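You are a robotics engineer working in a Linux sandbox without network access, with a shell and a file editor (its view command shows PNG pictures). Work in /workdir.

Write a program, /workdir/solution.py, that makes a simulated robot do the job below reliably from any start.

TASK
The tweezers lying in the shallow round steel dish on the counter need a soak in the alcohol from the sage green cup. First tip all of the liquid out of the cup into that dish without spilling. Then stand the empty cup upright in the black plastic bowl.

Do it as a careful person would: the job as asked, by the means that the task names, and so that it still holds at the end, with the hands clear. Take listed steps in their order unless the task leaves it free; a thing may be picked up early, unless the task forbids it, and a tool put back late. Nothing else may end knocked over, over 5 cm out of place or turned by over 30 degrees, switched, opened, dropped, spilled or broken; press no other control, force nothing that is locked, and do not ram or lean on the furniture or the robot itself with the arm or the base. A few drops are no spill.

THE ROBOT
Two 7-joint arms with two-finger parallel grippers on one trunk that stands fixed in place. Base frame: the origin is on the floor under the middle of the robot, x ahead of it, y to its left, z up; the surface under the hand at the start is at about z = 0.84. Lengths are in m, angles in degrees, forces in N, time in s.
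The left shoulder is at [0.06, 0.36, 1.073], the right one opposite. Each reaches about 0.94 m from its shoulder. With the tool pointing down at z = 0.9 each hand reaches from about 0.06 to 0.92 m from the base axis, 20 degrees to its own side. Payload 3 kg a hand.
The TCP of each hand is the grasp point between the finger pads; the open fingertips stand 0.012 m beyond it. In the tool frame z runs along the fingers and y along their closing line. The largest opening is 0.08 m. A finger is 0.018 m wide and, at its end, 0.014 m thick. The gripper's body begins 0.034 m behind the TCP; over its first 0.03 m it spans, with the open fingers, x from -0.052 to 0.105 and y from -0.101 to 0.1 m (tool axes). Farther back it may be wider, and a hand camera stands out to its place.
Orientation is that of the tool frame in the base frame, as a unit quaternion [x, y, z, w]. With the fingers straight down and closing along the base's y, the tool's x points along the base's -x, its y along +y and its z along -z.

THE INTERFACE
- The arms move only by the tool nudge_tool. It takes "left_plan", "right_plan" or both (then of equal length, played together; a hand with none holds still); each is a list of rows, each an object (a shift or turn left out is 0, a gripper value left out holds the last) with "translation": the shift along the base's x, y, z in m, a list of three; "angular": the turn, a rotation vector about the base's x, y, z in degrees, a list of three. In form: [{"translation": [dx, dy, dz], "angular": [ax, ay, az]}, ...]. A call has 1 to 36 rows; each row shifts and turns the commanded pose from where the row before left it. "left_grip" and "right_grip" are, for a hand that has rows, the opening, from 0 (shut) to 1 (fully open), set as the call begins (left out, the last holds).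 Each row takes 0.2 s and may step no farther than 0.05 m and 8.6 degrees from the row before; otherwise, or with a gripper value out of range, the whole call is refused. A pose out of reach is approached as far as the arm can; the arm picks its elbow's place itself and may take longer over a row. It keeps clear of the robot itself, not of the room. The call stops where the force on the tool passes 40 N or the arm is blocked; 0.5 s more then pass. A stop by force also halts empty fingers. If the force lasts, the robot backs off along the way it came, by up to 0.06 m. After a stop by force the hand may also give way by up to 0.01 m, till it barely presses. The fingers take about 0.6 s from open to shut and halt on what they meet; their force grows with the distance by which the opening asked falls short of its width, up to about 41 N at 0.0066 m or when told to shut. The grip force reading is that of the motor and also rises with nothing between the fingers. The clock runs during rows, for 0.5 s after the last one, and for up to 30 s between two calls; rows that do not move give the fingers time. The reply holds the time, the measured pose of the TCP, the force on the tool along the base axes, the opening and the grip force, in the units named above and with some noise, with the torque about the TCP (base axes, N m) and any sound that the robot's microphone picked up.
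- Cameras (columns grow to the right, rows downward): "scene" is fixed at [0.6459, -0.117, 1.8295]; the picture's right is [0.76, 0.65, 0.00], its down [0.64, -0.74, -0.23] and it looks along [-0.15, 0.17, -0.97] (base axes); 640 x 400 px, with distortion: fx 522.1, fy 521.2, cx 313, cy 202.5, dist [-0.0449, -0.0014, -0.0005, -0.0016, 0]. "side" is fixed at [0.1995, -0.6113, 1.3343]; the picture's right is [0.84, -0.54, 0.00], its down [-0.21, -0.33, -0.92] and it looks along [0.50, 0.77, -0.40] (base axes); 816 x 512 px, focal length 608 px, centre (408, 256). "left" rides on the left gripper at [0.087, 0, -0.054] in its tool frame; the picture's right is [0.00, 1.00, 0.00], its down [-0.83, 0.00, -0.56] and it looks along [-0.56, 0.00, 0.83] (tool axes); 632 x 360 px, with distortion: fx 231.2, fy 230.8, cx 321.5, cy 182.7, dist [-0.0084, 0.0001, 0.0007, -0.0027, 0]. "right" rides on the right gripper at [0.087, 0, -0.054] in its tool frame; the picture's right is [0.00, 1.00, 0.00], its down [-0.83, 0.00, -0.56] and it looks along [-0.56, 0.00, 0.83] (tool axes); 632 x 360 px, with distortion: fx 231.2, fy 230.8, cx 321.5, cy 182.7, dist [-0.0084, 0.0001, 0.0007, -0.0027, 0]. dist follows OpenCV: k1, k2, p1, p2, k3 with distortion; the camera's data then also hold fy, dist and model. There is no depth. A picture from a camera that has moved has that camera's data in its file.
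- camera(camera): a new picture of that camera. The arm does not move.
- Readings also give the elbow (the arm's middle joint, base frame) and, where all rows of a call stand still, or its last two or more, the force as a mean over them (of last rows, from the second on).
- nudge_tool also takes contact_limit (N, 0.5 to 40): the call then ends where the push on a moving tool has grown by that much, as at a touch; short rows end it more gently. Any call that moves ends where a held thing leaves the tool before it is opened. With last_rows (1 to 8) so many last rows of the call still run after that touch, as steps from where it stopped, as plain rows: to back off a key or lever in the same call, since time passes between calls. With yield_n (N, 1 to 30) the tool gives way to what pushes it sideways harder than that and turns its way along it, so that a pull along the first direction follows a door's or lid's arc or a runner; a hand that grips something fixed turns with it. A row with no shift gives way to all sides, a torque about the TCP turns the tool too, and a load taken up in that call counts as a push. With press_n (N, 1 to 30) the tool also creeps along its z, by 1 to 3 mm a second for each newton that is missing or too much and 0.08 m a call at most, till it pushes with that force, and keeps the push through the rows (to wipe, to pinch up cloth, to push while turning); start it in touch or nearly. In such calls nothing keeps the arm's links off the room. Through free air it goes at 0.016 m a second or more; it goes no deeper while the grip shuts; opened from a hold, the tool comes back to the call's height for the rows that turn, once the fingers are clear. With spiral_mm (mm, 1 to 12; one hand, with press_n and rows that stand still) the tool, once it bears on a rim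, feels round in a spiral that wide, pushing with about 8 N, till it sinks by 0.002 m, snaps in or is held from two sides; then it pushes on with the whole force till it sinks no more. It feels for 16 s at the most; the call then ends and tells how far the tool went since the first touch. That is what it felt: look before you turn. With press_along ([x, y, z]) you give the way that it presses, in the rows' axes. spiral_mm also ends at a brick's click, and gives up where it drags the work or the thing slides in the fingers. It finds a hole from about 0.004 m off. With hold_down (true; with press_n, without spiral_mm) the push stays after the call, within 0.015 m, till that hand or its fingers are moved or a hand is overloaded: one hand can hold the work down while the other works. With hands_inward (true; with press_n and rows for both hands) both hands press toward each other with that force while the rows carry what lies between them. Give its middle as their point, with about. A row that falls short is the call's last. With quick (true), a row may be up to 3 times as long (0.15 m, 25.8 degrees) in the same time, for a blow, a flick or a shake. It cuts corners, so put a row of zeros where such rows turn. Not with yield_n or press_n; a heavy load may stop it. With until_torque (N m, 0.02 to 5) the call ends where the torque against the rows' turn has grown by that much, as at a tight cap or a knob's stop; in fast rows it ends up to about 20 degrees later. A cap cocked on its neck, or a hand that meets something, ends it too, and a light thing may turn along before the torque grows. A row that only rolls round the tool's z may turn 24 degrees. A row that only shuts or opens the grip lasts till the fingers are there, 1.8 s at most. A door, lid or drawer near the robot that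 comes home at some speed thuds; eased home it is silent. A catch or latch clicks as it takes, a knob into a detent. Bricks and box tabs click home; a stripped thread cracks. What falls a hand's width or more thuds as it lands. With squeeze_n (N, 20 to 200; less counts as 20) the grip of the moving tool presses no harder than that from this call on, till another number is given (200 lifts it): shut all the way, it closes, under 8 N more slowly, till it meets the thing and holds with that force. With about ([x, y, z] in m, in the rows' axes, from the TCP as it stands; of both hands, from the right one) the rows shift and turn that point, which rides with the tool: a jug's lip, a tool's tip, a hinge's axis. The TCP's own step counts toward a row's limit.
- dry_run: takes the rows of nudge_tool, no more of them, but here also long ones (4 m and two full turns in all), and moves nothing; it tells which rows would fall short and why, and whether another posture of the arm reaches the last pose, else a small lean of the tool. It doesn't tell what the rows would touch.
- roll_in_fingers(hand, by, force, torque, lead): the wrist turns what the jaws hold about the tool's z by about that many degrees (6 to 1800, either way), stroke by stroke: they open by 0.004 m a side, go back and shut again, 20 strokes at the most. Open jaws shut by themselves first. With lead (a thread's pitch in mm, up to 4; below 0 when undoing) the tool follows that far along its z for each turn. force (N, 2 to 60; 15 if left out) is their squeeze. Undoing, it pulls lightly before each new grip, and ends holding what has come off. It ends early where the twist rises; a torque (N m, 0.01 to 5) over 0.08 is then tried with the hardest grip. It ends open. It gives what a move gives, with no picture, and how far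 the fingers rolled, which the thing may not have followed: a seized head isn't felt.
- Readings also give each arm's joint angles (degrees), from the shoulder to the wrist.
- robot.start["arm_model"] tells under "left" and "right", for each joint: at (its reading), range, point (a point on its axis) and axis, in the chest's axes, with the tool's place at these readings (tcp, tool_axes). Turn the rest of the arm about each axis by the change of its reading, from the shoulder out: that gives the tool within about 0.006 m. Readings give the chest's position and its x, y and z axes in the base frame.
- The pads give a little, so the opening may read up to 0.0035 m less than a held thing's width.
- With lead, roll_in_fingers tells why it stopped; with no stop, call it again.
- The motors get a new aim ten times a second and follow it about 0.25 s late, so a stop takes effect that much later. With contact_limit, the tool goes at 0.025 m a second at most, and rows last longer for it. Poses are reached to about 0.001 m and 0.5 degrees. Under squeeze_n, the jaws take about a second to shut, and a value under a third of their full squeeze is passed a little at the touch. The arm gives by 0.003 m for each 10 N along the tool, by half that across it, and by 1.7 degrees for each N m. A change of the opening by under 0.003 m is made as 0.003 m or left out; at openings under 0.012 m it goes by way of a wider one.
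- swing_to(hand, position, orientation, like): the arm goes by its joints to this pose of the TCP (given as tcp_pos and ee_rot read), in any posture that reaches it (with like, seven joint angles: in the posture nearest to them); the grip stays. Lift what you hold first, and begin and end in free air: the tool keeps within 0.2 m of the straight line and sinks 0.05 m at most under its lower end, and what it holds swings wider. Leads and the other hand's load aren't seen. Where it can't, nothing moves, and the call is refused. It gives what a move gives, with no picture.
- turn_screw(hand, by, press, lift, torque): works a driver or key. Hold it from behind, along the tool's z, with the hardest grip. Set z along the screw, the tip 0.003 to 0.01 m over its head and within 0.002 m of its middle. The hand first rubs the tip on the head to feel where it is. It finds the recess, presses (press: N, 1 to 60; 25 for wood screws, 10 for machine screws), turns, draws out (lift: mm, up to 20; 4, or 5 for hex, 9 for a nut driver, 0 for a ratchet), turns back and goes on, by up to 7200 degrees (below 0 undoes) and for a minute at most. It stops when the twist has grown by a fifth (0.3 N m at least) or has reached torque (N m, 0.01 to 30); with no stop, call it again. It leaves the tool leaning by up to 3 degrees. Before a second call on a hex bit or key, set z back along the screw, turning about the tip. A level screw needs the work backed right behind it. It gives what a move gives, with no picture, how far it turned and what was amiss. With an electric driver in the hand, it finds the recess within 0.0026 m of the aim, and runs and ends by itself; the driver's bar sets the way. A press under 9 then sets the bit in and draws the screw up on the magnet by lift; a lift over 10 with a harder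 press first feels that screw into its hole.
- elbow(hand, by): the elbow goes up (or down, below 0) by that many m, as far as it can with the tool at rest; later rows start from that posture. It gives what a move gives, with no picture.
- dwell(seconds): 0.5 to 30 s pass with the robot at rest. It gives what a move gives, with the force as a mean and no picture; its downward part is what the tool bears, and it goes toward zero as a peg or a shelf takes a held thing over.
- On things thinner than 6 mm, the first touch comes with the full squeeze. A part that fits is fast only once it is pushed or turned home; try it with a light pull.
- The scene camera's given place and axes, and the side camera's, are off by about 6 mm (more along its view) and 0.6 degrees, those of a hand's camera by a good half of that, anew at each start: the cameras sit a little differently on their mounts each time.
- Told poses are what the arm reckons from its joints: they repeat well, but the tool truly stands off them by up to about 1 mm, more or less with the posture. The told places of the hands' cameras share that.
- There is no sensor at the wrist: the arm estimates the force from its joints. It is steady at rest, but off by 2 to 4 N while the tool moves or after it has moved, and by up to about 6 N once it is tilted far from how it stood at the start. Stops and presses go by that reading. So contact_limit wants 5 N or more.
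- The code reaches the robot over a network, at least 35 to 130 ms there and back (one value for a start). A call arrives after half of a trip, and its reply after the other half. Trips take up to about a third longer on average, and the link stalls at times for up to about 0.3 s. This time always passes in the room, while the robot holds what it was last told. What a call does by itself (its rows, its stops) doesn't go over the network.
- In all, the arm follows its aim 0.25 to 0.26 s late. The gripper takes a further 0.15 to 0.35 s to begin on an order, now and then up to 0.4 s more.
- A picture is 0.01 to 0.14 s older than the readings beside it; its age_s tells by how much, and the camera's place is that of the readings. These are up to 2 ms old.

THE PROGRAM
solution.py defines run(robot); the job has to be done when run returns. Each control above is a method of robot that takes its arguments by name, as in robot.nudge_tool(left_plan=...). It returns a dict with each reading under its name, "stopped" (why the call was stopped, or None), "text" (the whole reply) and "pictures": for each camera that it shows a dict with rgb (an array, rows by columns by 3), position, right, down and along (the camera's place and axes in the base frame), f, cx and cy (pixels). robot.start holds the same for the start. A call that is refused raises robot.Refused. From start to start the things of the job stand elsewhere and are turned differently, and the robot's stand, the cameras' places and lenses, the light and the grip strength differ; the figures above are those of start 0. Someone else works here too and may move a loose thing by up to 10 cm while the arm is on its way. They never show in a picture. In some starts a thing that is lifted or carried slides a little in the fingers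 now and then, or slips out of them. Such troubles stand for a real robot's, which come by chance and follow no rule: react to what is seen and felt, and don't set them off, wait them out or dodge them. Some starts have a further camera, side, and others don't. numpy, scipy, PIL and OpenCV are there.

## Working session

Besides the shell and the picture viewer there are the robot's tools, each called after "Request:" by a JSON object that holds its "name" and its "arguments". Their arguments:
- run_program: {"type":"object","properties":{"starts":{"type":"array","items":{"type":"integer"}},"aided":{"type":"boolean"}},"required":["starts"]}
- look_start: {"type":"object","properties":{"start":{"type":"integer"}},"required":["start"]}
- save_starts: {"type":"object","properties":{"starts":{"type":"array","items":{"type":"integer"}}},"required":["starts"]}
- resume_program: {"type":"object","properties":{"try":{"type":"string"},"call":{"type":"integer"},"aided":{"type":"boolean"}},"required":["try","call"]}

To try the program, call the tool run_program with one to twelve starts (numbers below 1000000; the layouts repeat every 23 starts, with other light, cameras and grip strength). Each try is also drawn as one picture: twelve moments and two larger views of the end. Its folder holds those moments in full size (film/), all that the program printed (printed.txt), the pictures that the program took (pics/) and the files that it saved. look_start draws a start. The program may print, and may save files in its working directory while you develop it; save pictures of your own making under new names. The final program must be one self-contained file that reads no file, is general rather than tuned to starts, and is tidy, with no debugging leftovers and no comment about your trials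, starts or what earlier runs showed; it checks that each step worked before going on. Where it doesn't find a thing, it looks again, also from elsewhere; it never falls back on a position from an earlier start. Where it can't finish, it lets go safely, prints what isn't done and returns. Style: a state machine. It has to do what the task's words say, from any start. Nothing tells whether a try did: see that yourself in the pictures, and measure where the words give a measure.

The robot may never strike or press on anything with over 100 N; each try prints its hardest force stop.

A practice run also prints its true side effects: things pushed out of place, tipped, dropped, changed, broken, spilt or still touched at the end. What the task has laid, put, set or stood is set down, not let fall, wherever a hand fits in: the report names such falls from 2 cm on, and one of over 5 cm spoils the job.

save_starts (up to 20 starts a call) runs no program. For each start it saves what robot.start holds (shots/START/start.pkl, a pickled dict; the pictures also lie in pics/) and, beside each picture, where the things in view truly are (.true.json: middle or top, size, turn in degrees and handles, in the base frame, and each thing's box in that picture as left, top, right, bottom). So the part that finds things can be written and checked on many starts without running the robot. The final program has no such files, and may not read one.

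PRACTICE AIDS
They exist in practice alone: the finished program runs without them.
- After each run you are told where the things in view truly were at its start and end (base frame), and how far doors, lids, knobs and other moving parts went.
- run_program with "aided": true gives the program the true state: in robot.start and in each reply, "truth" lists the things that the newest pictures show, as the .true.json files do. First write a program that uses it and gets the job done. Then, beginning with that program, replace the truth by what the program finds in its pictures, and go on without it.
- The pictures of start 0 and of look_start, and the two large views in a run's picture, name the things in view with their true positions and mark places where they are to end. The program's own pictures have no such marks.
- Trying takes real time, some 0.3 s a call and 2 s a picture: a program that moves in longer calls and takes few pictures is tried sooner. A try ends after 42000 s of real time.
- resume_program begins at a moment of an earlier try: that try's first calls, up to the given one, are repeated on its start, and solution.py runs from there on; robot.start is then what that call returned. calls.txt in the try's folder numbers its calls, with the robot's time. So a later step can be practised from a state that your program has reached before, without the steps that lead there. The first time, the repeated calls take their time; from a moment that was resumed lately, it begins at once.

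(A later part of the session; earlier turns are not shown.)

View /workdir/runs/018_start43/film.png

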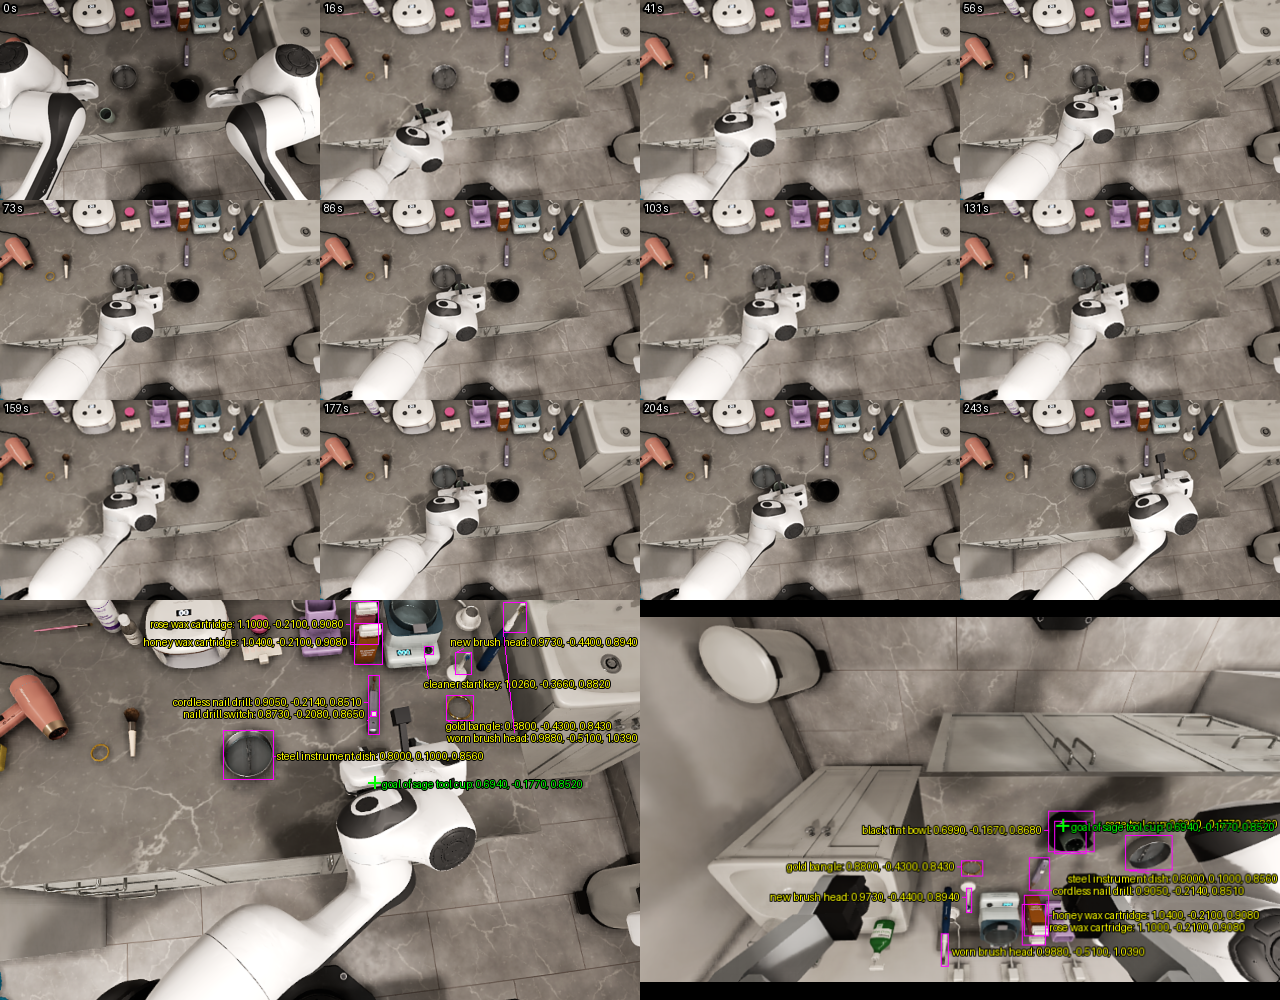

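```bash
cd /workdir/dev; wc -l p*.py tail_dev.py; cat p1_head.py p2_eye.py
```

```text
   19 p1.py
  133 p1_head.py
  221 p2_eye.py
  325 p3_arm.py
  339 p4_job.py
  262 part_arm.py
   97 part_eye.py
   88 part_find.py
   76 part_head.py
   14 pl.py
   44 tail_dev.py
 1618 total
"""Tip the sage cup's liquid into the steel dish, then stand the cup in the black bowl.

The three things are found in the pictures as round rims of known size and material. One hand
takes the cup under its rim, with the hand camera looking into it, carries it low over the
counter, tips it about its lip in one steady motion and sets it down in the bowl. A state machine
runs the steps; each looks before it acts and checks what came of it.
"""

from collections import namedtuple
from contextlib import suppress
from enum import Enum, auto
from itertools import product

import cv2
import numpy as np
from scipy.spatial.transform import Rotation

UP = np.array([0.0, 0.0, 1.0])
COUNTER = 0.84                      # height of its top
COUNTER_FRONT = 0.59                # its top begins here at the latest
BOTH_REACH = np.array([0.7, 0.0])   # a spot of it that suits either arm

# Outer radius, radii of the rim's visible edges, height, height of the inner floor, radius with
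# any handle, and the shares of its material inside the rim at which a fit begins and ends to count.
Shape = namedtuple("Shape", "name rim edges height floor extent filling")
CUP = Shape("cup", 0.026, (0.0257, 0.0227), 0.085, 0.005, 0.026, (0.1, 0.35))
DISH = Shape("dish", 0.0565, (0.0558,), 0.032, 0.004, 0.058, (0.4, 0.7))
BOWL = Shape("bowl", 0.0545, (0.0545,), 0.057, 0.004, 0.082, (0.2, 0.5))

Pose = namedtuple("Pose", "p R")


# ---------------------------------------------------------------- geometry

def unit(v):
    return v / np.linalg.norm(v)


def distance(a, b):
    return np.linalg.norm(np.subtract(a, b), axis=-1)


def degrees_between(a, b):
    return np.degrees(np.arccos(np.clip(a @ b, -1, 1)))


def toward(heading):
    return np.array([np.cos(heading), np.sin(heading)])


def ramp(value, low, high):
    return np.clip((value - low) / (high - low), 0, 1)


def turn(vector):
    """Rotation matrix of a rotation vector in radians."""
    return cv2.Rodrigues(np.asarray(vector, float))[0]


def turn_between(start, end):
    """Rotation vector, in base axes, that takes one orientation to another."""
    return Rotation.from_matrix(end @ start.T).as_rotvec()


def blend(a, b, share):
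    return Pose(a.p + share * (b.p - a.p), turn(share * turn_between(a.R, b.R)) @ a.R)


def line(a, b, steps=6):
    return [blend(a, b, share) for share in np.linspace(0, 1, steps + 1)[1:]]


def placed(points, pose):
    """Base-frame places of points given in the tool's frame."""
    return points @ pose.R.T + pose.p


def raised(pose, by):
    return Pose(pose.p + by * UP, pose.R)


def orientation(up_in_tool, heading):
    """The tool's orientation with this tool direction upright and its z on this heading."""
    ahead = unit(UP - up_in_tool[2] * up_in_tool)
    level = np.r_[toward(heading), 0.0]
    in_base = np.column_stack([level, np.cross(UP, level), UP])
    return in_base @ np.array([ahead, np.cross(up_in_tool, ahead), up_in_tool])


def lattice(*spans):
    return np.stack(np.meshgrid(*(np.linspace(*s) for s in spans)), -1).reshape(-1, len(spans))


def sheet(middle, axes, reach, step):
    """A flat grid of points about a middle, out to `reach` along each of two axes."""
    a, b = (np.arange(-count, count + 1) * step for count in np.ceil(np.ones(2) * reach / step))
    return middle + a[:, None, None] * axes[0] + b[None, :, None] * axes[1]


class Grip:
    """How the cup sits in the hand: the middle of its rim and its axis, in tool axes."""

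    def __init__(self, rim, axis):
        self.rim, self.axis = rim, axis
        self.ahead = unit(UP - axis[2] * axis)
        self.left = np.cross(axis, self.ahead)
        self.foot = rim - CUP.height * axis
        ring = rim + CUP.rim * self.spoke(np.linspace(0, 2 * np.pi, 24, endpoint=False))
        self.points = np.vstack([ring - down * axis for down in np.linspace(0, CUP.height, 25)])

    @classmethod
    def leaning(cls, lean, depth, short):
        """The fingers lean from the cup's axis and pinch its wall `depth` under the rim."""
        sine, cosine = np.sin(np.radians(lean)), np.cos(np.radians(lean))
        axis, ahead = np.array([sine, 0.0, -cosine]), np.array([cosine, 0.0, sine])
        return cls(depth * axis + short * ahead, axis)

    def spoke(self, angle):
        return np.multiply.outer(np.cos(angle), self.ahead) + np.multiply.outer(np.sin(angle), self.left)

    def differs(self, other, shift=0.004, tilt=7):
        return distance(self.rim, other.rim) > shift or degrees_between(self.axis, other.axis) > tilt

    def is_firm(self):
        return not self.differs(USUAL_GRIP, shift=0.008, tilt=12)

    def upright(self, spot, heading, foot=0.0):
        """The tool's pose with the cup upright, its foot this high over a spot of the counter."""
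        R = orientation(self.axis, heading)
        return Pose(np.r_[spot, COUNTER + foot] - R @ self.foot, R)


USUAL_GRIP = Grip.leaning(50, depth=0.017, short=0.002)


# ---------------------------------------------------------------- seeing

WORK_MIDDLE, WORK_REACH = np.array([0.77, 0.0]), np.array([0.28, 0.52])
LEVEL = np.eye(3)[:2]

# The outline of an open finger's black pad as the hand camera sees it, in tool axes.
PAD_OUTLINE = np.array([[0.009, 0.0381, 0.0097], [0.009, 0.0489, 0.0098], [0.009, 0.0485, -0.0052],
                        [-0.009, 0.0483, -0.0047], [-0.009, 0.0402, -0.0046]])
# Corners of a finger in tool axes, with y counted from its pad's face.
FINGER = np.array([(x, y, z) for x in (-0.011, 0.011) for y, z in (
    (0, 0.013), (0.015, 0.013), (0.03, -0.015), (0.034, -0.036), (0.012, -0.036), (0, -0.012))])

Sighting = namedtuple("Sighting", "spot fit seen")


class View:
    """A picture with its camera's data, its edges, and its colours against the counter's."""

    def __init__(self, picture):
        self.camera = picture
        self.position = np.array(picture["position"])
        self.axes = np.array([picture[key] for key in ("right", "down", "along")])
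        tone = np.log(cv2.GaussianBlur(picture["rgb"].astype(np.float32), (0, 0), 0.7) + 8)
        self.free = np.zeros(tone.shape[:2], np.uint8)
        self.free[2:-4, 2:-2] = 1

        across, down = (cv2.Sobel(tone, -1, *order, scale=1 / 8) for order in ((1, 0), (0, 1)))
        products = (across * across, across * down, down * down)
        edges = cv2.GaussianBlur(np.dstack([product.mean(2) for product in products]), (0, 0), 0.7)
        self.edges = edges / (edges[..., :1] + edges[..., 2:] + 0.025 ** 2)

        pixels = self.project(sheet(np.r_[WORK_MIDDLE, COUNTER], LEVEL, WORK_REACH - 0.06, 0.008))
        counter = resample(tone, pixels)[resample(self.free, pixels) > 0]
        self.tone = tone - np.median(counter if len(counter) > 50 else tone.reshape(-1, 3), axis=0)

    def project(self, points):
        camera = self.camera
        x, y, depth = np.moveaxis((points - self.position) @ self.axes.T, -1, 0)
        x, y = (np.clip(v / np.maximum(depth, 1e-4), -2.0, 2.0) for v in (x, y))
        k1, k2, p1, p2, k3 = camera.get("dist", [0] * 5)
        r2 = x * x + y * y
        gain = 1 + r2 * (k1 + r2 * (k2 + r2 * k3))
        x, y = (x * gain + 2 * p1 * x * y + p2 * (r2 + 2 * x * x),
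                y * gain + 2 * p2 * x * y + p1 * (r2 + 2 * y * y))
        pixels = np.stack([camera["f"] * x + camera["cx"],
                           camera.get("fy", camera["f"]) * y + camera["cy"]], -1)
        return np.where(depth[..., None] > 0, pixels, -1000).astype(np.float32)

    def hide(self, body):
        """Leave out the part of the picture that a body, given by its points, covers."""
        outline = cv2.convexHull(self.project(body).astype(np.int32))
        cv2.fillConvexPoly(self.free, outline, 0)
        cv2.polylines(self.free, [outline], True, 0, 12)

    def lightness(self, points):
        return resample(self.tone[..., 1], self.project(points))

    def material(self, shape):
        """How much each pixel looks like what the shape is made of, from 0 to 1."""
        red, green, blue = np.moveaxis(self.tone, -1, 0)
        if shape is CUP:
            return ramp(np.minimum(green - red, green - blue), 0.0, 0.05)
        black = ramp(green, -1.2, -1.8)
        if shape is BOWL:
            return black
        return (1 - black) * ramp(np.maximum(np.abs(green - red), np.abs(green - blue)), 0.3, 0.15)

    def circles(self, points, radii, step):
        """For circles about each of a sheet's points: the share of them that runs along edges,
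        and the share that is in sight."""
        pixels = self.project(points)
        free = resample(self.free, pixels).astype(np.float32)
        xx, xy, yy = np.moveaxis(resample(self.edges, pixels), -1, 0)
        (ax, ay), (bx, by) = (np.moveaxis(np.gradient(pixels, axis=i), -1, 0) for i in (0, 1))
        aa = ax * ax * xx + 2 * ax * ay * xy + ay * ay * yy
        bb = bx * bx * xx + 2 * bx * by * xy + by * by * yy
        ab = ax * bx * xx + (ax * by + ay * bx) * xy + ay * by * yy
        strength = free * (xx + yy) / (aa + bb + 1e-9)

        away, bearing = polar(max(radii), step)
        ring = sum(np.maximum(0, 1 - np.abs(away - radius) / step) for radius in radii)
        ring /= ring.sum()
        along = (summed((aa - bb) * strength, ring * np.cos(2 * bearing))
                 + summed(2 * ab * strength, ring * np.sin(2 * bearing)))
        return along, summed(free, ring)

    def rims(self, shape, points, step):
        """As `circles`, for a shape's rim, which counts only with its material inside."""
        along, seen = self.circles(points, shape.edges, step)
        pixels = self.project(points)
        free = resample(self.free, pixels).astype(np.float32)
        away, _ = polar(shape.rim, step)
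        band = (away > 0.7 * shape.rim) & (away < 0.96 * shape.rim)
        filled = summed(free * resample(self.material(shape), pixels), band) / (summed(free, band) + 1)
        return along * ramp(filled, *shape.filling), seen


def resample(image, pixels):
    return cv2.remap(image, pixels, None, cv2.INTER_LINEAR)


def summed(image, kernel):
    return cv2.filter2D(image, -1, kernel.astype(np.float32), borderType=cv2.BORDER_CONSTANT)


def polar(radius, step):
    span = int(radius / step) + 2
    a, b = np.mgrid[-span:span + 1, -span:span + 1] * step
    return np.hypot(a, b), np.arctan2(b, a)


def peak(scores, allowed):
    return np.unravel_index(np.argmax(np.where(allowed, scores, -1)), scores.shape)


def search(views, shape, middle=WORK_MIDDLE, reach=WORK_REACH, misses=()):
    """Where the views together show the shape best, and about how many of them show it there.
    Each earlier miss at a spot counts as one view against it."""
    points = sheet(np.r_[middle, COUNTER + shape.height], LEVEL, reach + shape.rim, 0.002)
    slack = cv2.getStructuringElement(cv2.MORPH_ELLIPSE, (9, 9))
    votes = np.zeros(points.shape[:2])
    for view in views:
        share, seen = view.rims(shape, points, 0.002)
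        vote = ramp(share / np.maximum(seen, 0.55), 0.35, 0.8).astype(np.float32)
        votes += cv2.GaussianBlur(cv2.dilate(vote, slack), (0, 0), 1.5)
    for spot in misses:
        votes -= distance(points[..., :2], spot) < 0.03
    best = peak(votes, (np.abs(points[..., :2] - middle) < reach).all(-1))
    return points[best][:2], votes[best]


def sight(view, shape, spot, foot=0.0):
    """The shape's exact place near a spot, how well it fits, and how much of it is in sight."""
    points = sheet(np.r_[spot, COUNTER + foot + shape.height], LEVEL, shape.rim + 0.024, 0.001)
    share, seen = view.rims(shape, points, 0.001)
    fit = share / np.maximum(seen, 0.35)
    best = peak(fit, distance(points[..., :2], spot) < 0.02)
    return Sighting(points[best][:2], fit[best], seen[best])


def circle_near(view, middle, axes, radii, reach):
    """The share of the best circle in a plane that runs along edges, and its middle."""
    points = sheet(middle, axes, max(radii) + reach + 0.003, 0.0006)
    along, _ = view.circles(points, radii, 0.0006)
    best = peak(along, distance(points, middle) < reach)
    return along[best], points[best]


def cup_in_hand(view, pose, expected):
    """How the cup sits in the hand, from the size and place of its rim and from its floor, or
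    None if it is not about where it is expected."""
    axis, axes = pose.R @ expected.axis, np.array([expected.ahead, expected.left]) @ pose.R.T
    rim = placed(expected.rim, pose)
    for drops, reach in ((np.arange(-0.008, 0.03, 0.002), 0.012), (np.arange(-3, 4) * 0.0005, 0.002)):
        fit, rim = max((circle_near(view, rim - drop * axis, axes, CUP.edges, reach) for drop in drops),
                       key=lambda found: found[0])
    if fit < 0.35:
        return None
    fit, floor = circle_near(view, rim - (CUP.height - CUP.floor) * axis, axes, CUP.edges[1:], 0.02)
    if fit > 0.4:
        axis = unit(rim - floor)
    return Grip((rim - pose.p) @ pose.R, axis @ pose.R)


def looks_empty(view, pose, grip):
    """Whether the held cup's floor shows black against its wall; liquid over it makes it grey."""
    spokes = grip.spoke(np.linspace(0, 2 * np.pi, 24, endpoint=False))
    floor = grip.foot + CUP.floor * grip.axis + np.linspace(0.003, 0.018, 6)[:, None, None] * spokes
    wall = grip.rim + CUP.edges[1] * spokes - np.linspace(0.005, 0.02, 4)[:, None, None] * grip.axis
    floor, wall = view.lightness(placed(floor, pose)), view.lightness(placed(wall, pose))
    return np.percentile(floor, 20) < np.median(wall) - 0.85


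def mount_error(view, pose):
    """By how much a hand camera sits off its told place, in tool axes, from where it sees the
    open pads; None if they don't show clearly."""
    outline = np.vstack([np.linspace(a, b, 7)[1:-1] for a, b in zip(PAD_OUTLINE, PAD_OUTLINE[1:])])
    outward = 0.07 * (outline - PAD_OUTLINE.mean(0))
    sides = [np.vstack([side, side * [1, -1, 1]]) for side in (outline + outward, outline - outward)]
    best = np.zeros(3)
    for reach, count in ((0.012, 25), (0.001, 9)):
        shifts = best + lattice(*[(-reach, reach, count)] * 3)
        outside, inside = (view.lightness(placed(side - shifts[:, None], pose)) for side in sides)
        contrast = np.clip(outside - inside, -0.6, 0.6).mean(1)
        best = shifts[contrast.argmax()]
    return best if contrast.max() > 0.45 else None


class Eyes:
    """Takes pictures and makes views of them, with each hand camera's mount corrected."""

    def __init__(self, robot, arms):
        self.robot = robot
        self.arms = {arm.side: arm for arm in arms}
        self.cameras = list(robot.start["pictures"])
        self.mounts = dict.fromkeys(self.arms)

    def view(self, camera):
        view = View(self.robot.camera(camera=camera)["pictures"][camera])
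        if camera in self.arms:
            arm = self.arms[camera]
            if self.mounts[camera] is None and arm.gap > 0.078:
                self.mounts[camera] = mount_error(view, arm.pose)
            if self.mounts[camera] is not None:
                view.position += arm.pose.R @ self.mounts[camera]
        return view

    def hide_hand(self, view, arm):
        for side in (1, -1):
            view.hide(placed((FINGER + [0, arm.gap / 2, 0]) * [1, side, 1], arm.pose))
        if arm.grip:
            view.hide(placed(arm.grip.points, arm.pose))

    def views(self, but=None):
        """New views from all cameras but one."""
        views = {camera: self.view(camera) for camera in self.cameras if camera != but}
        for camera in views.keys() & self.arms.keys():
            self.hide_hand(views[camera], self.arms[camera])
        return list(views.values())
```

```bash
cd /workdir/dev; cat p3_arm.py
```

```text
# ---------------------------------------------------------------- arms

class Arm:
    """One arm: its kinematics, for judging paths, its moves, and its grip on the cup."""

    ROW_TIME = 0.2
    MAX_ROWS = 36
    STRETCHED = np.radians(28)      # the elbow's angle at the longest reach

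    def __init__(self, robot, side):
        self.robot, self.side = robot, side
        self.outward = 1 if side == "left" else -1
        self.reading = robot.start
        self.grip = None
        model = robot.start["arm_model"][side]
        chest = np.array(robot.start["chest position"])
        self.home_joints = np.radians(model["at"])
        self.home = Pose(np.array(model["tcp"]) + chest, self.pose.R)
        self.limits = np.radians(model["range"]).T
        self.pivots = np.array(model["point"]) + chest
        self.axes = np.array([unit(np.array(axis)) for axis in model["axis"]])

    @property
    def pose(self):
        return Pose(np.array(self.reading[f"{self.side}_tcp_pos"]),
                    Rotation.from_quat(self.reading[f"{self.side}_ee_rot"]).as_matrix())

    @property
    def joints(self):
        return np.radians(self.reading[f"{self.side}_joint angles"])

    @property
    def gap(self):
        return self.reading[f"{self.side}_finger_gap"]

    @property
    def holds_cup(self):
        return abs(self.gap - 2 * CUP.rim) < 0.007

    def bearing(self, spot):
        dx, dy = spot - self.pivots[0, :2]
        return np.arctan2(dy, dx)

    def headings(self, spot):
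        """Headings of the tool worth trying at a spot, about the line from the shoulder."""
        return self.bearing(spot) + self.outward * np.radians([60, 45, 30, 20, 10, 0, -10, -25])

    def forward(self, joints):
        """The tool's pose, the Jacobian and the wrist's centre at these joint angles."""
        R, shift, pivots, axes = np.eye(3), np.zeros(3), [], []
        for pivot, axis, angle in zip(self.pivots, self.axes, joints - self.home_joints):
            pivots.append(R @ pivot + shift)
            axes.append(R @ axis)
            R = R @ turn(axis * angle)
            shift = pivots[-1] - R @ pivot
        tcp = R @ self.home.p + shift
        jacobian = np.hstack([np.cross(axes, tcp - np.array(pivots)), axes]).T
        return Pose(tcp, R @ self.home.R), jacobian, pivots[4]

    def solve(self, joints, pose, rounds=10):
        """Least change of the joints that reaches a pose, and by how much it falls short."""
        for _ in range(rounds):
            now, jacobian, _ = self.forward(joints)
            error = np.r_[pose.p - now.p, turn_between(now.R, pose.R)]
            if np.abs(error).max() < 3e-4:
                break
            step = jacobian.T @ np.linalg.solve(jacobian @ jacobian.T + 3e-5 * np.eye(6), error)
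            joints = np.clip(joints + step * min(1.0, 0.3 / np.abs(step).max()), *self.limits)
            joints[3] = max(joints[3], self.STRETCHED)
        return joints, max(np.linalg.norm(error[:3]), 0.1 * np.linalg.norm(error[3:]))

    def postures(self, pose):
        """Elbow-up postures for a pose, the wrist beside or under the hand."""
        swivel = -self.outward * np.degrees(self.bearing(pose.p[:2]))
        seeds = ([swivel, 25, 10, 110, -85, 30, -70], [swivel, 55, 5, 65, -15, 15, -165])
        found = (self.solve(np.radians(seed), pose, rounds=40) for seed in seeds)
        return [joints for joints, short in found if short < 0.001]

    def strain(self, joints, path):
        """How near a path comes to joint ends, to singular postures and, with the wrist, to the
        counter (infinite if it is out of reach), and the joints at its end."""
        worst = 0.0
        for pose in path:
            joints, short = self.solve(joints, pose)
            if short > 0.005:
                return np.inf, joints
            _, jacobian, wrist = self.forward(joints)
            slack = min((joints - self.limits[0]).min(), (self.limits[1] - joints).min())
            agility = np.linalg.svd(jacobian, compute_uv=False)[-1]
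            worst = max(worst, max(0.0, 1 - slack / 0.5) ** 2 + max(0.0, 1 - agility / 0.14) ** 2
                        + max(0.0, COUNTER + 0.135 - wrist[2]) / 0.02 + max(0.0, short / 0.001 - 1))
        return worst, joints

    def rows(self, path):
        return [{"translation": (b.p - a.p).tolist(),
                 "angular": np.degrees(turn_between(a.R, b.R)).tolist()}
                for a, b in zip([self.pose] + path, path)]

    def can_follow(self, path):
        rows = self.rows(path[::-1 - len(path) // self.MAX_ROWS][::-1])
        return "fall short" not in self.robot.dry_run(**{f"{self.side}_plan": rows})["text"]

    def is_at(self, pose):
        turned = np.linalg.norm(turn_between(self.pose.R, pose.R))
        return distance(self.pose.p, pose.p) < 0.006 and turned < np.radians(4)

    def nudge(self, rows, **options):
        self.reading = self.robot.nudge_tool(**{f"{self.side}_plan": rows}, **options)
        return self.reading["stopped"]

    def follow(self, path, speed=0.15, turn_speed=35, **options):
        """Go along a path, easing in and out of each call. Returns why it stopped, or None."""
        path = [self.pose] + path
        spans = [max(distance(a.p, b.p) / speed, 1e-6,
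                     np.degrees(np.linalg.norm(turn_between(a.R, b.R))) / turn_speed)
                 for a, b in zip(path, path[1:])]
        clock = np.r_[0, np.cumsum(spans)]
        rows = 2 + int(1.5 * clock[-1] / self.ROW_TIME)
        calls = -(-rows // self.MAX_ROWS)
        share = np.linspace(0, 1, -(-rows // calls) + 1)[1:]
        for call in range(calls):
            times = (call + share ** 2 * (3 - 2 * share)) / calls * clock[-1]
            marks = np.interp(times, clock, np.arange(len(path)))
            starts = np.minimum(marks.astype(int), len(spans) - 1)
            poses = [blend(path[i], path[i + 1], mark - i) for i, mark in zip(starts, marks)]
            stopped = self.nudge(self.rows(poses), **options)
            if stopped or not self.is_at(poses[-1]):
                return stopped or "the arm fell short of its path"
        return None

    def swing(self, pose, joints):
        """Go to a pose by the joints. Returns whether the arm got there."""
        with suppress(self.robot.Refused):
            self.reading = self.robot.swing_to(
                hand=self.side, position=pose.p.tolist(), like=np.degrees(joints).tolist(),
                orientation=Rotation.from_matrix(pose.R).as_quat().tolist())
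        return self.is_at(pose)

    def rise(self):
        lack = COUNTER + 0.25 - self.pose.p[2]
        if lack > 0.01:
            self.follow([raised(self.pose, lack)], speed=0.1)

    def park(self):
        """Go out of the way, to where the hand's camera overlooks the counter."""
        pose = Pose(np.array([0.36, 0.45 * self.outward, 1.3]), self.home.R)
        if not self.is_at(pose):
            self.rise()
            self.swing(pose, self.home_joints)

    def set_fingers(self, opening):
        self.nudge([{}] * 5, **{f"{self.side}_grip": opening})

    def wait(self, seconds):
        self.reading = self.robot.dwell(seconds=seconds)


# ---------------------------------------------------------------- paths

# Points on the hand in tool axes: palm, back, the box under it, camera, fingers.
HAND_POINTS = np.vstack([
    lattice((-0.022, 0.022, 2), (-0.102, 0.102, 11), (-0.034, -0.034, 1)),
    lattice((-0.033, 0.033, 2), (-0.104, 0.104, 11), (-0.1, -0.1, 1)),
    lattice((-0.052, -0.052, 1), (-0.02, 0.02, 3), (-0.085, -0.045, 3)),
    lattice((0.07, 0.106, 3), (-0.014, 0.014, 2), (-0.075, -0.038, 3)),
    lattice((-0.009, 0.009, 2), (-0.04, 0.04, 2), (0.012, 0.012, 1)),
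    lattice((-0.011, 0.011, 2), (-0.054, 0.054, 2), (-0.02, -0.02, 1))])

CLUTTER_HEIGHT = 0.025      # of small things that may lie anywhere under the hand
CARRY_HEIGHT = 0.012        # of the cup's foot over the bare counter
SLIDE_ROOM = 0.015          # kept under the cup where it crosses a rim, should it slide
GRASP_HEIGHTS = (0.18, 0.11, 0.045, 0.0)
POUR_TILTS = np.arange(0, 111, 5)
POUR_STYLES = ((30, 0.0), (45, 0.01), (55, 0.025))   # the lip's angle, the aim's shift

Grasp = namedtuple("Grasp", "cost heading path posture")
Carry = namedtuple("Carry", "cost heading way finish")


def clearance(points, places, elsewhere):
    """Least height of points over the dish and the bowl, and over this height elsewhere."""
    ground = np.full(len(points), elsewhere)
    for shape in (DISH, BOWL):
        away = distance(points[:, :2], places[shape]) - shape.extent
        ground = np.maximum(ground, np.interp(away, [0.006, 0.02], [shape.height, elsewhere]))
    return (points[:, 2] - COUNTER - ground).min()


def foot_height(grip, pose):
    return placed(grip.foot, pose)[2] - COUNTER


def skimming(grip, pose, places):
    """The pose at the height at which the hand and the cup just clear everything."""
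    cup = placed(grip.points, pose)
    slid = cup - SLIDE_ROOM * pose.R @ grip.axis
    room = min(clearance(placed(HAND_POINTS, pose), places, CLUTTER_HEIGHT) - 0.01,
               clearance(np.vstack([cup, slid]), places, -SLIDE_ROOM) - 0.007,
               cup[:, 2].min() - COUNTER - CARRY_HEIGHT)
    return raised(pose, -room)


def evenly(spots):
    """Spots about 6 mm apart along the line through the given ones."""
    gone = np.r_[0, np.cumsum(distance(spots[1:], spots[:-1]))]
    marks = np.linspace(0, gone[-1], 3 + int(gone[-1] / 0.006))
    return np.column_stack([np.interp(marks, gone, values) for values in spots.T])


def pulled_taut(corners, places):
    """A line pulled taut round the dish and the bowl; it comes no nearer to them than its ends."""
    spots = evenly(np.array(corners))
    for _ in range(150):
        spots[1:-1] = (spots[:-2] + spots[2:]) / 2
        for shape in (DISH, BOWL):
            away = distance(spots, places[shape]) + 1e-6
            berth = min(shape.extent + CUP.rim + 0.022, away[0], away[-1])
            spots = places[shape] + (spots - places[shape]) * np.maximum(1, berth / away)[:, None]
    return evenly(spots)


def low_ways(grip, start, end, places):
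    """Ways between two poses that keep the cup low and slope up only to clear a rim: the
    direct one and, if that has a hump, one round the dish's side that faces away from the bowl."""
    first, last = (placed(grip.foot, pose)[:2] for pose in (start, end))
    beyond = places[DISH] + 0.11 * unit(places[DISH] - places[BOWL])
    for corners in ([first, last], [first, beyond, last]):
        spots = pulled_taut(corners, places)
        turns = [pose.R for pose in [start] + line(start, end, len(spots) - 1)]
        way = [skimming(grip, Pose(np.r_[spot, COUNTER] - R @ grip.foot, R), places)
               for spot, R in zip(spots, turns)]
        heights = np.array([pose.p[2] for pose in way])
        sloped = (heights - 4 * distance(spots[:, None], spots)).max(1)
        yield [raised(pose, lift) for pose, lift in zip(way, sloped - heights)]
        if heights.max() < max(heights[0], heights[-1]) + 0.003:
            return


def legs(grip, way):
    """The way in short pieces, cut only where the cup is low, and always before it rises."""
    low = [foot_height(grip, pose) < CARRY_HEIGHT + 0.003 for pose in way]
    begin = 0
    for end in range(1, len(way)):
        if low[end - 1] and (not low[end] or distance(way[begin].p, way[end].p) > 0.09):
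            yield way[begin:end]
            begin = end
    yield way[begin:]


def pour_path(grip, places, heading, lip_angle, nearer):
    """Poses that tip the cup through POUR_TILTS from beside the dish: its foot stays low until
    the lip is over the dish's middle, and from then on it turns about the lip."""
    spoke = grip.spoke(lip_angle)
    lip = grip.rim + CUP.rim * spoke
    path = []
    for tilt in POUR_TILTS:
        sine, cosine = np.sin(np.radians(tilt)), np.cos(np.radians(tilt))
        R = orientation(cosine * grip.axis - sine * spoke, heading)
        flow = R @ (sine * grip.axis + cosine * spoke)
        aim = places[DISH] - ramp(tilt, 20, 55) * nearer * toward(heading)
        short = max(0.017, DISH.extent + 0.025 - CUP.height * sine)
        path.append(skimming(grip, Pose(np.r_[aim, COUNTER] - short * flow - R @ lip, R), places))
    return path


def spare_spot(places, near):
    """The nearest spot of the counter at which the cup stands well clear of the dish and the bowl."""
    spots = sheet(near, np.eye(2), 0.2, 0.01).reshape(-1, 2)
    spots = spots[spots[:, 0] >= COUNTER_FRONT + CUP.rim]
    for shape in (DISH, BOWL):
        spots = spots[distance(spots, places[shape]) > shape.extent + CUP.rim + 0.02]
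    return spots[distance(spots, near).argmin()]


# ---------------------------------------------------------------- plans

def ranked(plans):
    return sorted((plan for plan in plans if np.isfinite(plan.cost)), key=lambda plan: plan.cost)


def crowding(pose, places):
    """A cost that grows as the hand comes near the dish or the bowl."""
    return max(0.0, 0.012 - clearance(placed(HAND_POINTS, pose), places, 0.0)) / 0.008


def grasp_plans(arm, places, foot):
    """Ways down to the cup from high over it, best first."""
    plans = []
    for heading in arm.headings(places[CUP]):
        path = [USUAL_GRIP.upright(places[CUP], heading, foot + height) for height in GRASP_HEIGHTS]
        for posture in arm.postures(path[0]):
            cost = arm.strain(posture, path)[0] + crowding(path[-1], places) + 0.08 * abs(heading)
            plans.append(Grasp(cost, heading, path, posture))
    return ranked(plans)


def carries(arm, start, joints, grip, places, heading, finish, cost):
    """The ways to a finishing move, with costs added for strain, height, length and turning."""
    for way in low_ways(grip, start, finish[0], places):
        lift = max(foot_height(grip, pose) for pose in way) - CARRY_HEIGHT
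        toil = lift / 0.025 + len(way) / 120 + 0.1 * np.linalg.norm(turn_between(start.R, finish[0].R))
        yield Carry(cost + toil + arm.strain(joints, way[6::6] + finish[::2])[0], heading, way, finish)


def pour_plans(arm, start, joints, grip, places):
    """Ways to carry the cup to the dish and tip it, best first. The lip lies between one finger
    and the cup's front. It costs to pour from higher up or off the dish's middle."""
    plans = []
    for heading, (angle, nearer) in product(arm.headings(places[DISH]), POUR_STYLES):
        path = pour_path(grip, places, heading, arm.outward * np.radians(angle), nearer)
        lowest = np.array([placed(grip.points, pose)[:, 2].min() for pose in path]) - COUNTER
        cost = lowest[POUR_TILTS <= 95].mean() / 0.015 + angle / 50 + nearer / 0.008
        plans += carries(arm, start, joints, grip, places, heading, path, cost)
    return ranked(plans)


def stand_plans(arm, start, joints, grip, places, spot, floor, short=0.0):
    """Ways to carry the cup upright to a spot, or this far short of it, and lower it, best first."""
    plans = []
    for heading in arm.headings(spot):
        end = grip.upright(spot - short * toward(heading), heading, floor)
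        plans += carries(arm, start, joints, grip, places, heading, [end], crowding(end, places))
    return ranked(plans)
```

```bash
cd /workdir/dev; cat p4_job.py; cat tail_dev.py; cat mk.sh; ls /workdir /workdir/runs 2>/dev/null
```

```text
# ---------------------------------------------------------------- the job

FOUND, GLIMPSED = 1.4, 0.85     # votes of the views for a place: two agree, or one is sure
SURE_FIT = 0.65
LOOKOUTS = np.array([(0.7, 0.2), (0.7, -0.2), (0.85, 0.1), (0.85, -0.1)])
MAX_STEPS = 70


class State(Enum):
    """Each working state is run by the method of Job that has its name."""
    SURVEY = auto()
    REACH = auto()
    DESCEND = auto()
    GRASP = auto()
    TO_DISH = auto()
    POUR = auto()
    TO_BOWL = auto()
    STAND = auto()
    CHECK = auto()
    SET_ASIDE = auto()
    RECOVER = auto()
    DONE = auto()
    FAILED = auto()


class Setback(Exception):
    """Why a step can't go on, and the state that deals with it."""

    def __init__(self, why, state):
        super().__init__(why)
        self.state = state


class Job:
    def __init__(self, robot):
        self.robot = robot
        self.arms = [Arm(robot, side) for side in ("left", "right")]
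        self.eyes = Eyes(robot, self.arms)
        self.plan = None
        self.places = {}
        self.missing = [CUP, DISH, BOWL]
        self.misses = {shape: [] for shape in self.missing}
        self.spare_near = None
        self.tips = 0
        self.poured = False

    def run(self):
        state = State.SURVEY
        for _ in range(MAX_STEPS):
            try:
                state = getattr(self, state.name.lower())()
            except Setback as setback:
                print(f"{state.name}: {setback}")
                state = setback.state
            except self.robot.Refused as refusal:
                print(f"{state.name}: the robot refused a call: {refusal}")
                state = State.FAILED
            if state in (State.DONE, State.FAILED):
                break
        if state is State.DONE:
            print("Done: the liquid is in the dish and the empty cup stands in the bowl.")
        else:
            self.give_up()

    # ------------------------------------------------------------ states

    def survey(self):
        """Find the things whose places aren't known."""
        for needed in self.vantages():
            views = self.eyes.views()
            for shape in list(self.missing):
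                spot, votes = search(views, shape, misses=self.misses[shape])
                if votes > needed:
                    self.places[shape] = spot
                    self.missing.remove(shape)
            if not self.missing:
                return State.REACH
        raise Setback("not found: " + ", ".join(shape.name for shape in self.missing), State.FAILED)

    def reach(self):
        """Bring the hand that suits the rest of the job best high over the cup."""
        plans = {arm: grasp_plans(arm, self.places, self.footing(CUP)) for arm in self.arms}
        for arm in sorted(filter(plans.get, plans), key=lambda arm: self.effort(arm, plans[arm][0])):
            self.work_with(arm)
            for plan in plans[arm]:
                if arm.swing(plan.path[0], plan.posture):
                    self.plan = plan
                    return State.DESCEND
        raise Setback("neither arm reaches the cup", State.FAILED)

    def descend(self):
        """Lower the open hand round the cup in steps, centring it anew before each."""
        planned = self.places[CUP]
        self.look(CUP)
        for heights in zip(GRASP_HEIGHTS, GRASP_HEIGHTS[1:]):
            aim, foot = self.places[CUP], self.footing(CUP)
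            if distance(aim, planned) > 0.03:
                raise Setback("the cup has been moved", State.REACH)
            care = {} if heights[1] else {"speed": 0.025, "contact_limit": 10}
            self.go([USUAL_GRIP.upright(aim, self.plan.heading, foot + h) for h in heights], **care)
            self.look(CUP)
        if distance(aim, self.places[CUP]) > 0.005:
            raise Setback("the cup isn't in the middle of the hand", State.REACH)
        return State.GRASP

    def grasp(self):
        """Shut the fingers, and see how the cup sits in them."""
        arm = self.arm
        arm.set_fingers(0)
        seen = cup_in_hand(self.eyes.view(arm.side), arm.pose, USUAL_GRIP)
        grip = seen and Grip(seen.rim, UP @ arm.pose.R)
        if not (arm.holds_cup and grip and grip.is_firm()):
            raise Setback("the fingers didn't close well on the cup", State.RECOVER)
        arm.grip = grip
        del self.places[CUP]
        return State.TO_BOWL if self.poured else State.TO_DISH

    def to_dish(self):
        """Carry the cup to the dish's side."""
        planned = self.places[DISH]
        self.choose(pour_plans)
        if not self.carry(DISH):
            return State.TO_DISH
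        shift = np.r_[self.places[DISH] - planned, 0.0]
        self.plan = self.plan._replace(finish=[Pose(pose.p + shift, pose.R) for pose in self.plan.finish])
        return State.POUR

    def pour(self):
        """Tip the cup past level in one motion, let it drain, right it and look into it."""
        arm, path = self.arm, self.plan.finish
        self.go(path[:1], speed=0.03)
        self.go(path[1:], speed=0.1, turn_speed=40)
        arm.wait(1.5)
        self.tips += 1
        self.go(path[::-1], speed=0.12, turn_speed=45)
        view = self.look()
        self.poured = looks_empty(view, arm.pose, arm.grip) or self.tips > 1
        if not self.poured:
            raise Setback("the cup doesn't look empty", State.TO_DISH)
        return State.TO_BOWL

    def to_bowl(self):
        """Carry the cup over the bowl, a little short of its middle so that the far rim shows."""
        self.choose(stand_plans, self.places[BOWL], BOWL.floor, 0.02)
        return State.STAND if self.carry(BOWL) else State.TO_BOWL

    def stand(self):
        """Lower the cup into the bowl, centre it there and let go of it on the bowl's floor."""
        aim = self.places[BOWL]
        self.go([self.arm.grip.upright(aim, self.plan.heading, height + SLIDE_ROOM)
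                 for height in (BOWL.height, BOWL.floor)], speed=0.08)
        self.look(BOWL)
        if distance(aim, self.places[BOWL]) > 0.015:
            raise Setback("the bowl has been moved", State.TO_BOWL)
        self.set_down(self.places[BOWL], BOWL.floor)
        return State.CHECK

    def check(self):
        """See from above that the cup's rim is level, at its height, and inside the bowl."""
        self.look(CUP)
        if distance(self.places[CUP], self.places[BOWL]) > 0.02:
            raise Setback("the cup doesn't stand in the bowl", State.REACH)
        return State.DONE

    def set_aside(self):
        """Stand the cup on the counter: for a new grip, for the other arm, or to look round."""
        arm = self.arm
        near = placed(arm.grip.foot, arm.pose)[:2] if self.spare_near is None else self.spare_near
        spot, self.spare_near = spare_spot(self.places, near), None
        if not self.adopt(stand_plans, spot, 0.0):
            raise Setback("no free spot is in reach", State.FAILED)
        if not self.carry():
            return State.SET_ASIDE
        self.set_down(spot, 0.0)
        return State.SURVEY if self.missing else State.REACH

    def recover(self):
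        """Get the hand clear of a cup that it doesn't hold as it should, and find the cup anew."""
        self.let_go()
        self.places.pop(CUP, None)
        if CUP not in self.missing:
            self.missing.append(CUP)
        return State.SURVEY

    def give_up(self):
        """Leave the cup standing and the hand clear, and tell what isn't done."""
        arm = self.arm
        with suppress(Setback, self.robot.Refused):
            if arm.grip:
                self.set_aside()
        with suppress(self.robot.Refused):
            if arm.grip:
                arm.follow([raised(arm.pose, COUNTER - 0.008 - placed(arm.grip.foot, arm.pose)[2])],
                           speed=0.012, contact_limit=6)
            self.let_go()
        if not self.poured:
            print("Not done: the liquid hasn't been tipped into the dish.")
        print("Not done: the cup hasn't been stood in the bowl.")

    # ------------------------------------------------------------ choosing

    def effort(self, arm, grasp):
        """What the rest of the job costs an arm after this grasp; a step out of reach costs much."""
        state = (arm, grasp.path[-1], arm.strain(grasp.posture, grasp.path)[1], USUAL_GRIP, self.places)
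        steps = [stand_plans(*state, self.places[BOWL], BOWL.floor)]
        if not self.poured:
            steps.insert(0, pour_plans(*state))
        return grasp.cost + sum(plans[0].cost if plans else penalty for plans, penalty in zip(steps, (20, 9)))

    def adopt(self, planner, *goal):
        """Take the best of a planner's plans that the arm can follow. Returns whether there is one."""
        arm = self.arm
        plans = planner(arm, arm.pose, arm.joints, arm.grip, self.places, *goal)
        self.plan = next((plan for plan in plans if arm.can_follow(plan.way + plan.finish)), None)
        return self.plan is not None

    def choose(self, planner, *goal):
        """As `adopt`, for a step of the job: it needs a firm grip, and may need the other arm."""
        if not self.arm.grip.is_firm():
            raise Setback("the cup has slid in the fingers", State.SET_ASIDE)
        if not self.adopt(planner, *goal):
            self.spare_near = BOTH_REACH
            raise Setback(f"out of the {self.arm.side} arm's reach", State.SET_ASIDE)

    def footing(self, shape):
        """How high over the counter a thing stands: the cup may stand in the dish or the bowl."""
        return max((other.floor for other in (DISH, BOWL) if shape is CUP
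                    and distance(self.places[other], self.places[CUP]) < other.rim), default=0.0)

    # ------------------------------------------------------------ moving

    def work_with(self, arm):
        for other in self.arms:
            if other is not arm:
                other.park()
        arm.rise()
        self.arm = arm

    def vantages(self):
        """Take the hands to one vantage after another; yields the votes that a find needs there."""
        yield FOUND
        for arm in self.arms:
            arm.park()
        yield FOUND
        for spot in LOOKOUTS:
            self.work_with(min(self.arms, key=lambda arm: distance(arm.home.p[:2], spot)))
            pose = USUAL_GRIP.upright(spot, self.arm.bearing(spot), foot=0.25)
            if any(self.arm.swing(pose, joints) for joints in self.arm.postures(pose)):
                yield GLIMPSED

    def go(self, path, **options):
        stopped = self.arm.follow(path, **options)
        self.feel_grip()
        if stopped:
            raise Setback(stopped, State.SET_ASIDE if self.arm.grip else State.RECOVER)

    def carry(self, target=None):
        """Carry the cup along the planned way, looking after each leg; after the last the target
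        has to show. Returns False as soon as the grip or a place is no longer as planned."""
        grip, places, way = self.arm.grip, dict(self.places), self.plan.way
        for leg in legs(grip, way):
            self.go(leg, speed=0.12 if self.poured else 0.06, turn_speed=35 if self.poured else 22)
            self.look(target if leg[-1] is way[-1] else None)
            moved = max(distance(self.places[shape], spot) for shape, spot in places.items())
            if self.arm.grip is not grip or moved > 0.015:
                return False
        return True

    def set_down(self, spot, floor):
        """Lower the cup till it is felt to touch and is seen to be on this floor, then let go."""
        arm = self.arm
        for _ in range(3):
            under = arm.grip.upright(spot, self.plan.heading, floor - 0.008)
            touched = arm.follow([under], speed=0.012, contact_limit=6)
            self.feel_grip()
            self.see_grip(self.eyes.view(arm.side))
            foot = placed(arm.grip.foot, arm.pose)
            if touched and foot[2] < COUNTER + floor + 0.004:
                self.places[CUP] = foot[:2]
                return self.let_go()
        raise Setback("the cup didn't come to stand", State.SET_ASIDE)

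    def let_go(self):
        """Open and rise. Fingers that have shut over a lost cup rise before they open."""
        arm = self.arm
        arm.grip = None
        if arm.holds_cup:
            arm.set_fingers(0.85)
        arm.rise()
        arm.set_fingers(1)

    # ------------------------------------------------------------ watching

    def feel_grip(self):
        if self.arm.grip and not self.arm.holds_cup:
            raise Setback("the cup has slipped out of the fingers", State.RECOVER)

    def see_grip(self, view):
        arm = self.arm
        seen = cup_in_hand(view, arm.pose, arm.grip)
        if seen and seen.differs(arm.grip):
            arm.grip = seen

    def look(self, needed=None):
        """Look with the working hand at the cup in it and at the things near it."""
        arm = self.arm
        view = self.eyes.view(arm.side)
        if arm.grip:
            self.see_grip(view)
        self.eyes.hide_hand(view, arm)
        for shape, spot in self.places.items():
            if distance(spot, arm.pose.p[:2]) < 0.22 and not self.track(view, shape) and shape is needed:
                self.missing.append(shape)
                self.misses[shape].append(spot)
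                raise Setback(f"the {shape.name} isn't where it was",
                              State.SET_ASIDE if arm.grip else State.RECOVER)
        return view

    def track(self, view, shape):
        """Correct a thing's place from the hand's view. Where that doesn't show it there, look
        for it round about with all cameras. Returns whether it was seen."""
        spot, foot = self.places[shape], self.footing(shape)
        found = sight(view, shape, spot, foot)
        if found.fit < SURE_FIT or distance(found.spot, spot) > 0.015:
            rough, votes = search([view] + self.eyes.views(but=self.arm.side), shape, spot, 0.12)
            found = sight(view, shape, rough, foot)
            if found.fit < SURE_FIT or votes < GLIMPSED:
                if votes > FOUND and distance(rough, spot) > 0.02:
                    self.places[shape] = rough
                return votes > FOUND
        self.places[shape] = found.spot
        return True


def run(robot):
    Job(robot).run()


# ---- dev instrumentation
import pickle as _pk
_NAMES={CUP:'sage tool cup',DISH:'steel instrument dish',BOWL:'black tint bowl'}
def _tplace(T,shape):
    t=T.get(_NAMES[shape])
    if not t: return None
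    c=np.array(t['centre'][:2])
    if shape is BOWL: y=np.radians(t['yaw']); c=c-0.0115*np.array([np.cos(y),np.sin(y)])
    return c
_S={'tag':'','log':[]}
def _wrap(name):
    f=getattr(Job,name)
    def g(self):
        _S['tag']=name; t=max(a.reading['time'] for a in self.arms)
        print('>%s %.0f%s'%(name,t,self.arm.side[0]),end=' ')
        return f(self)
    setattr(Job,name,g)
for _s in State:
    if hasattr(Job,_s.name.lower()): _wrap(_s.name.lower())
_search,_cih=search,cup_in_hand
def search(views,shape,*a,**k):
    r=_search(views,shape,*a,**k)
    if not a: print('[%s %.1f]'%(shape.name,r[1]),end=' ')
    elif r[1]>0.7 and distance(r[0],a[0])>0.02: print('[%s %.2f off %.0f]'%(shape.name,r[1],1000*distance(r[0],a[0])),end=' ')
    return r
def cup_in_hand(view,pose,exp):
    r=_cih(view,pose,exp)
    if r is None or r.differs(exp,0.0025,4.5): print('[grip',r and ((np.array([exp.ahead,exp.left,exp.axis])@(r.rim-exp.rim)*1000).round().tolist(),int(degrees_between(r.axis,exp.axis))),end='] ')
    return r
def run(robot):
    job=Job(robot)
    class R:
        Refused=robot.Refused; start=robot.start
        def camera(self,camera):
            r=robot.camera(camera=camera); p=r['pictures'][camera]
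            m={k:v for k,v in p.items() if k!='rgb'}; m['png']=cv2.imencode('.png',p['rgb'])[1]
            _S['log'].append(dict(tag=_S['tag'],cam=camera,pic=m,truth=r.get('truth',[]),hands={a.side:(a.pose.p,a.pose.R,a.gap) for a in job.arms},side=job.arm.side,
                grip=job.arm.grip and (job.arm.grip.rim,job.arm.grip.axis),places={s.name:v for s,v in job.places.items()}))
            return r
    job.eyes.robot=R()
    try: job.run()
    finally: _pk.dump(_S['log'],open('log.pkl','wb'))
cd /workdir/dev
cat p1_head.py p2_eye.py p3_arm.py p4_job.py $@ > ../solution.py
python3 -m py_compile ../solution.py && wc -l ../solution.py
/workdir:
__pycache__
dev
pics
runs
shots
solution.py
start0

/workdir/runs:
003_start0
004_start0
005_start0
005_start1
005_start12
005_start21
006_start1
007_start1
008_start1
008_start2
008_start3
008_start4
008_start5
008_start6
008_start7
008_start8
009_start3
010_start3
011_start3
012_start3
013_start3
014_start10
014_start11
014_start13
014_start14
014_start15
014_start16
014_start17
014_start18
014_start19
014_start20
014_start22
014_start9
015_start0
015_start1
015_start11
015_start15
016_start1
017_start1
017_start12
017_start15
017_start5
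018_start32
018_start33
018_start34
018_start35
018_start36
018_start37
018_start38
018_start39
018_start40
018_start41
018_start42
018_start43
```

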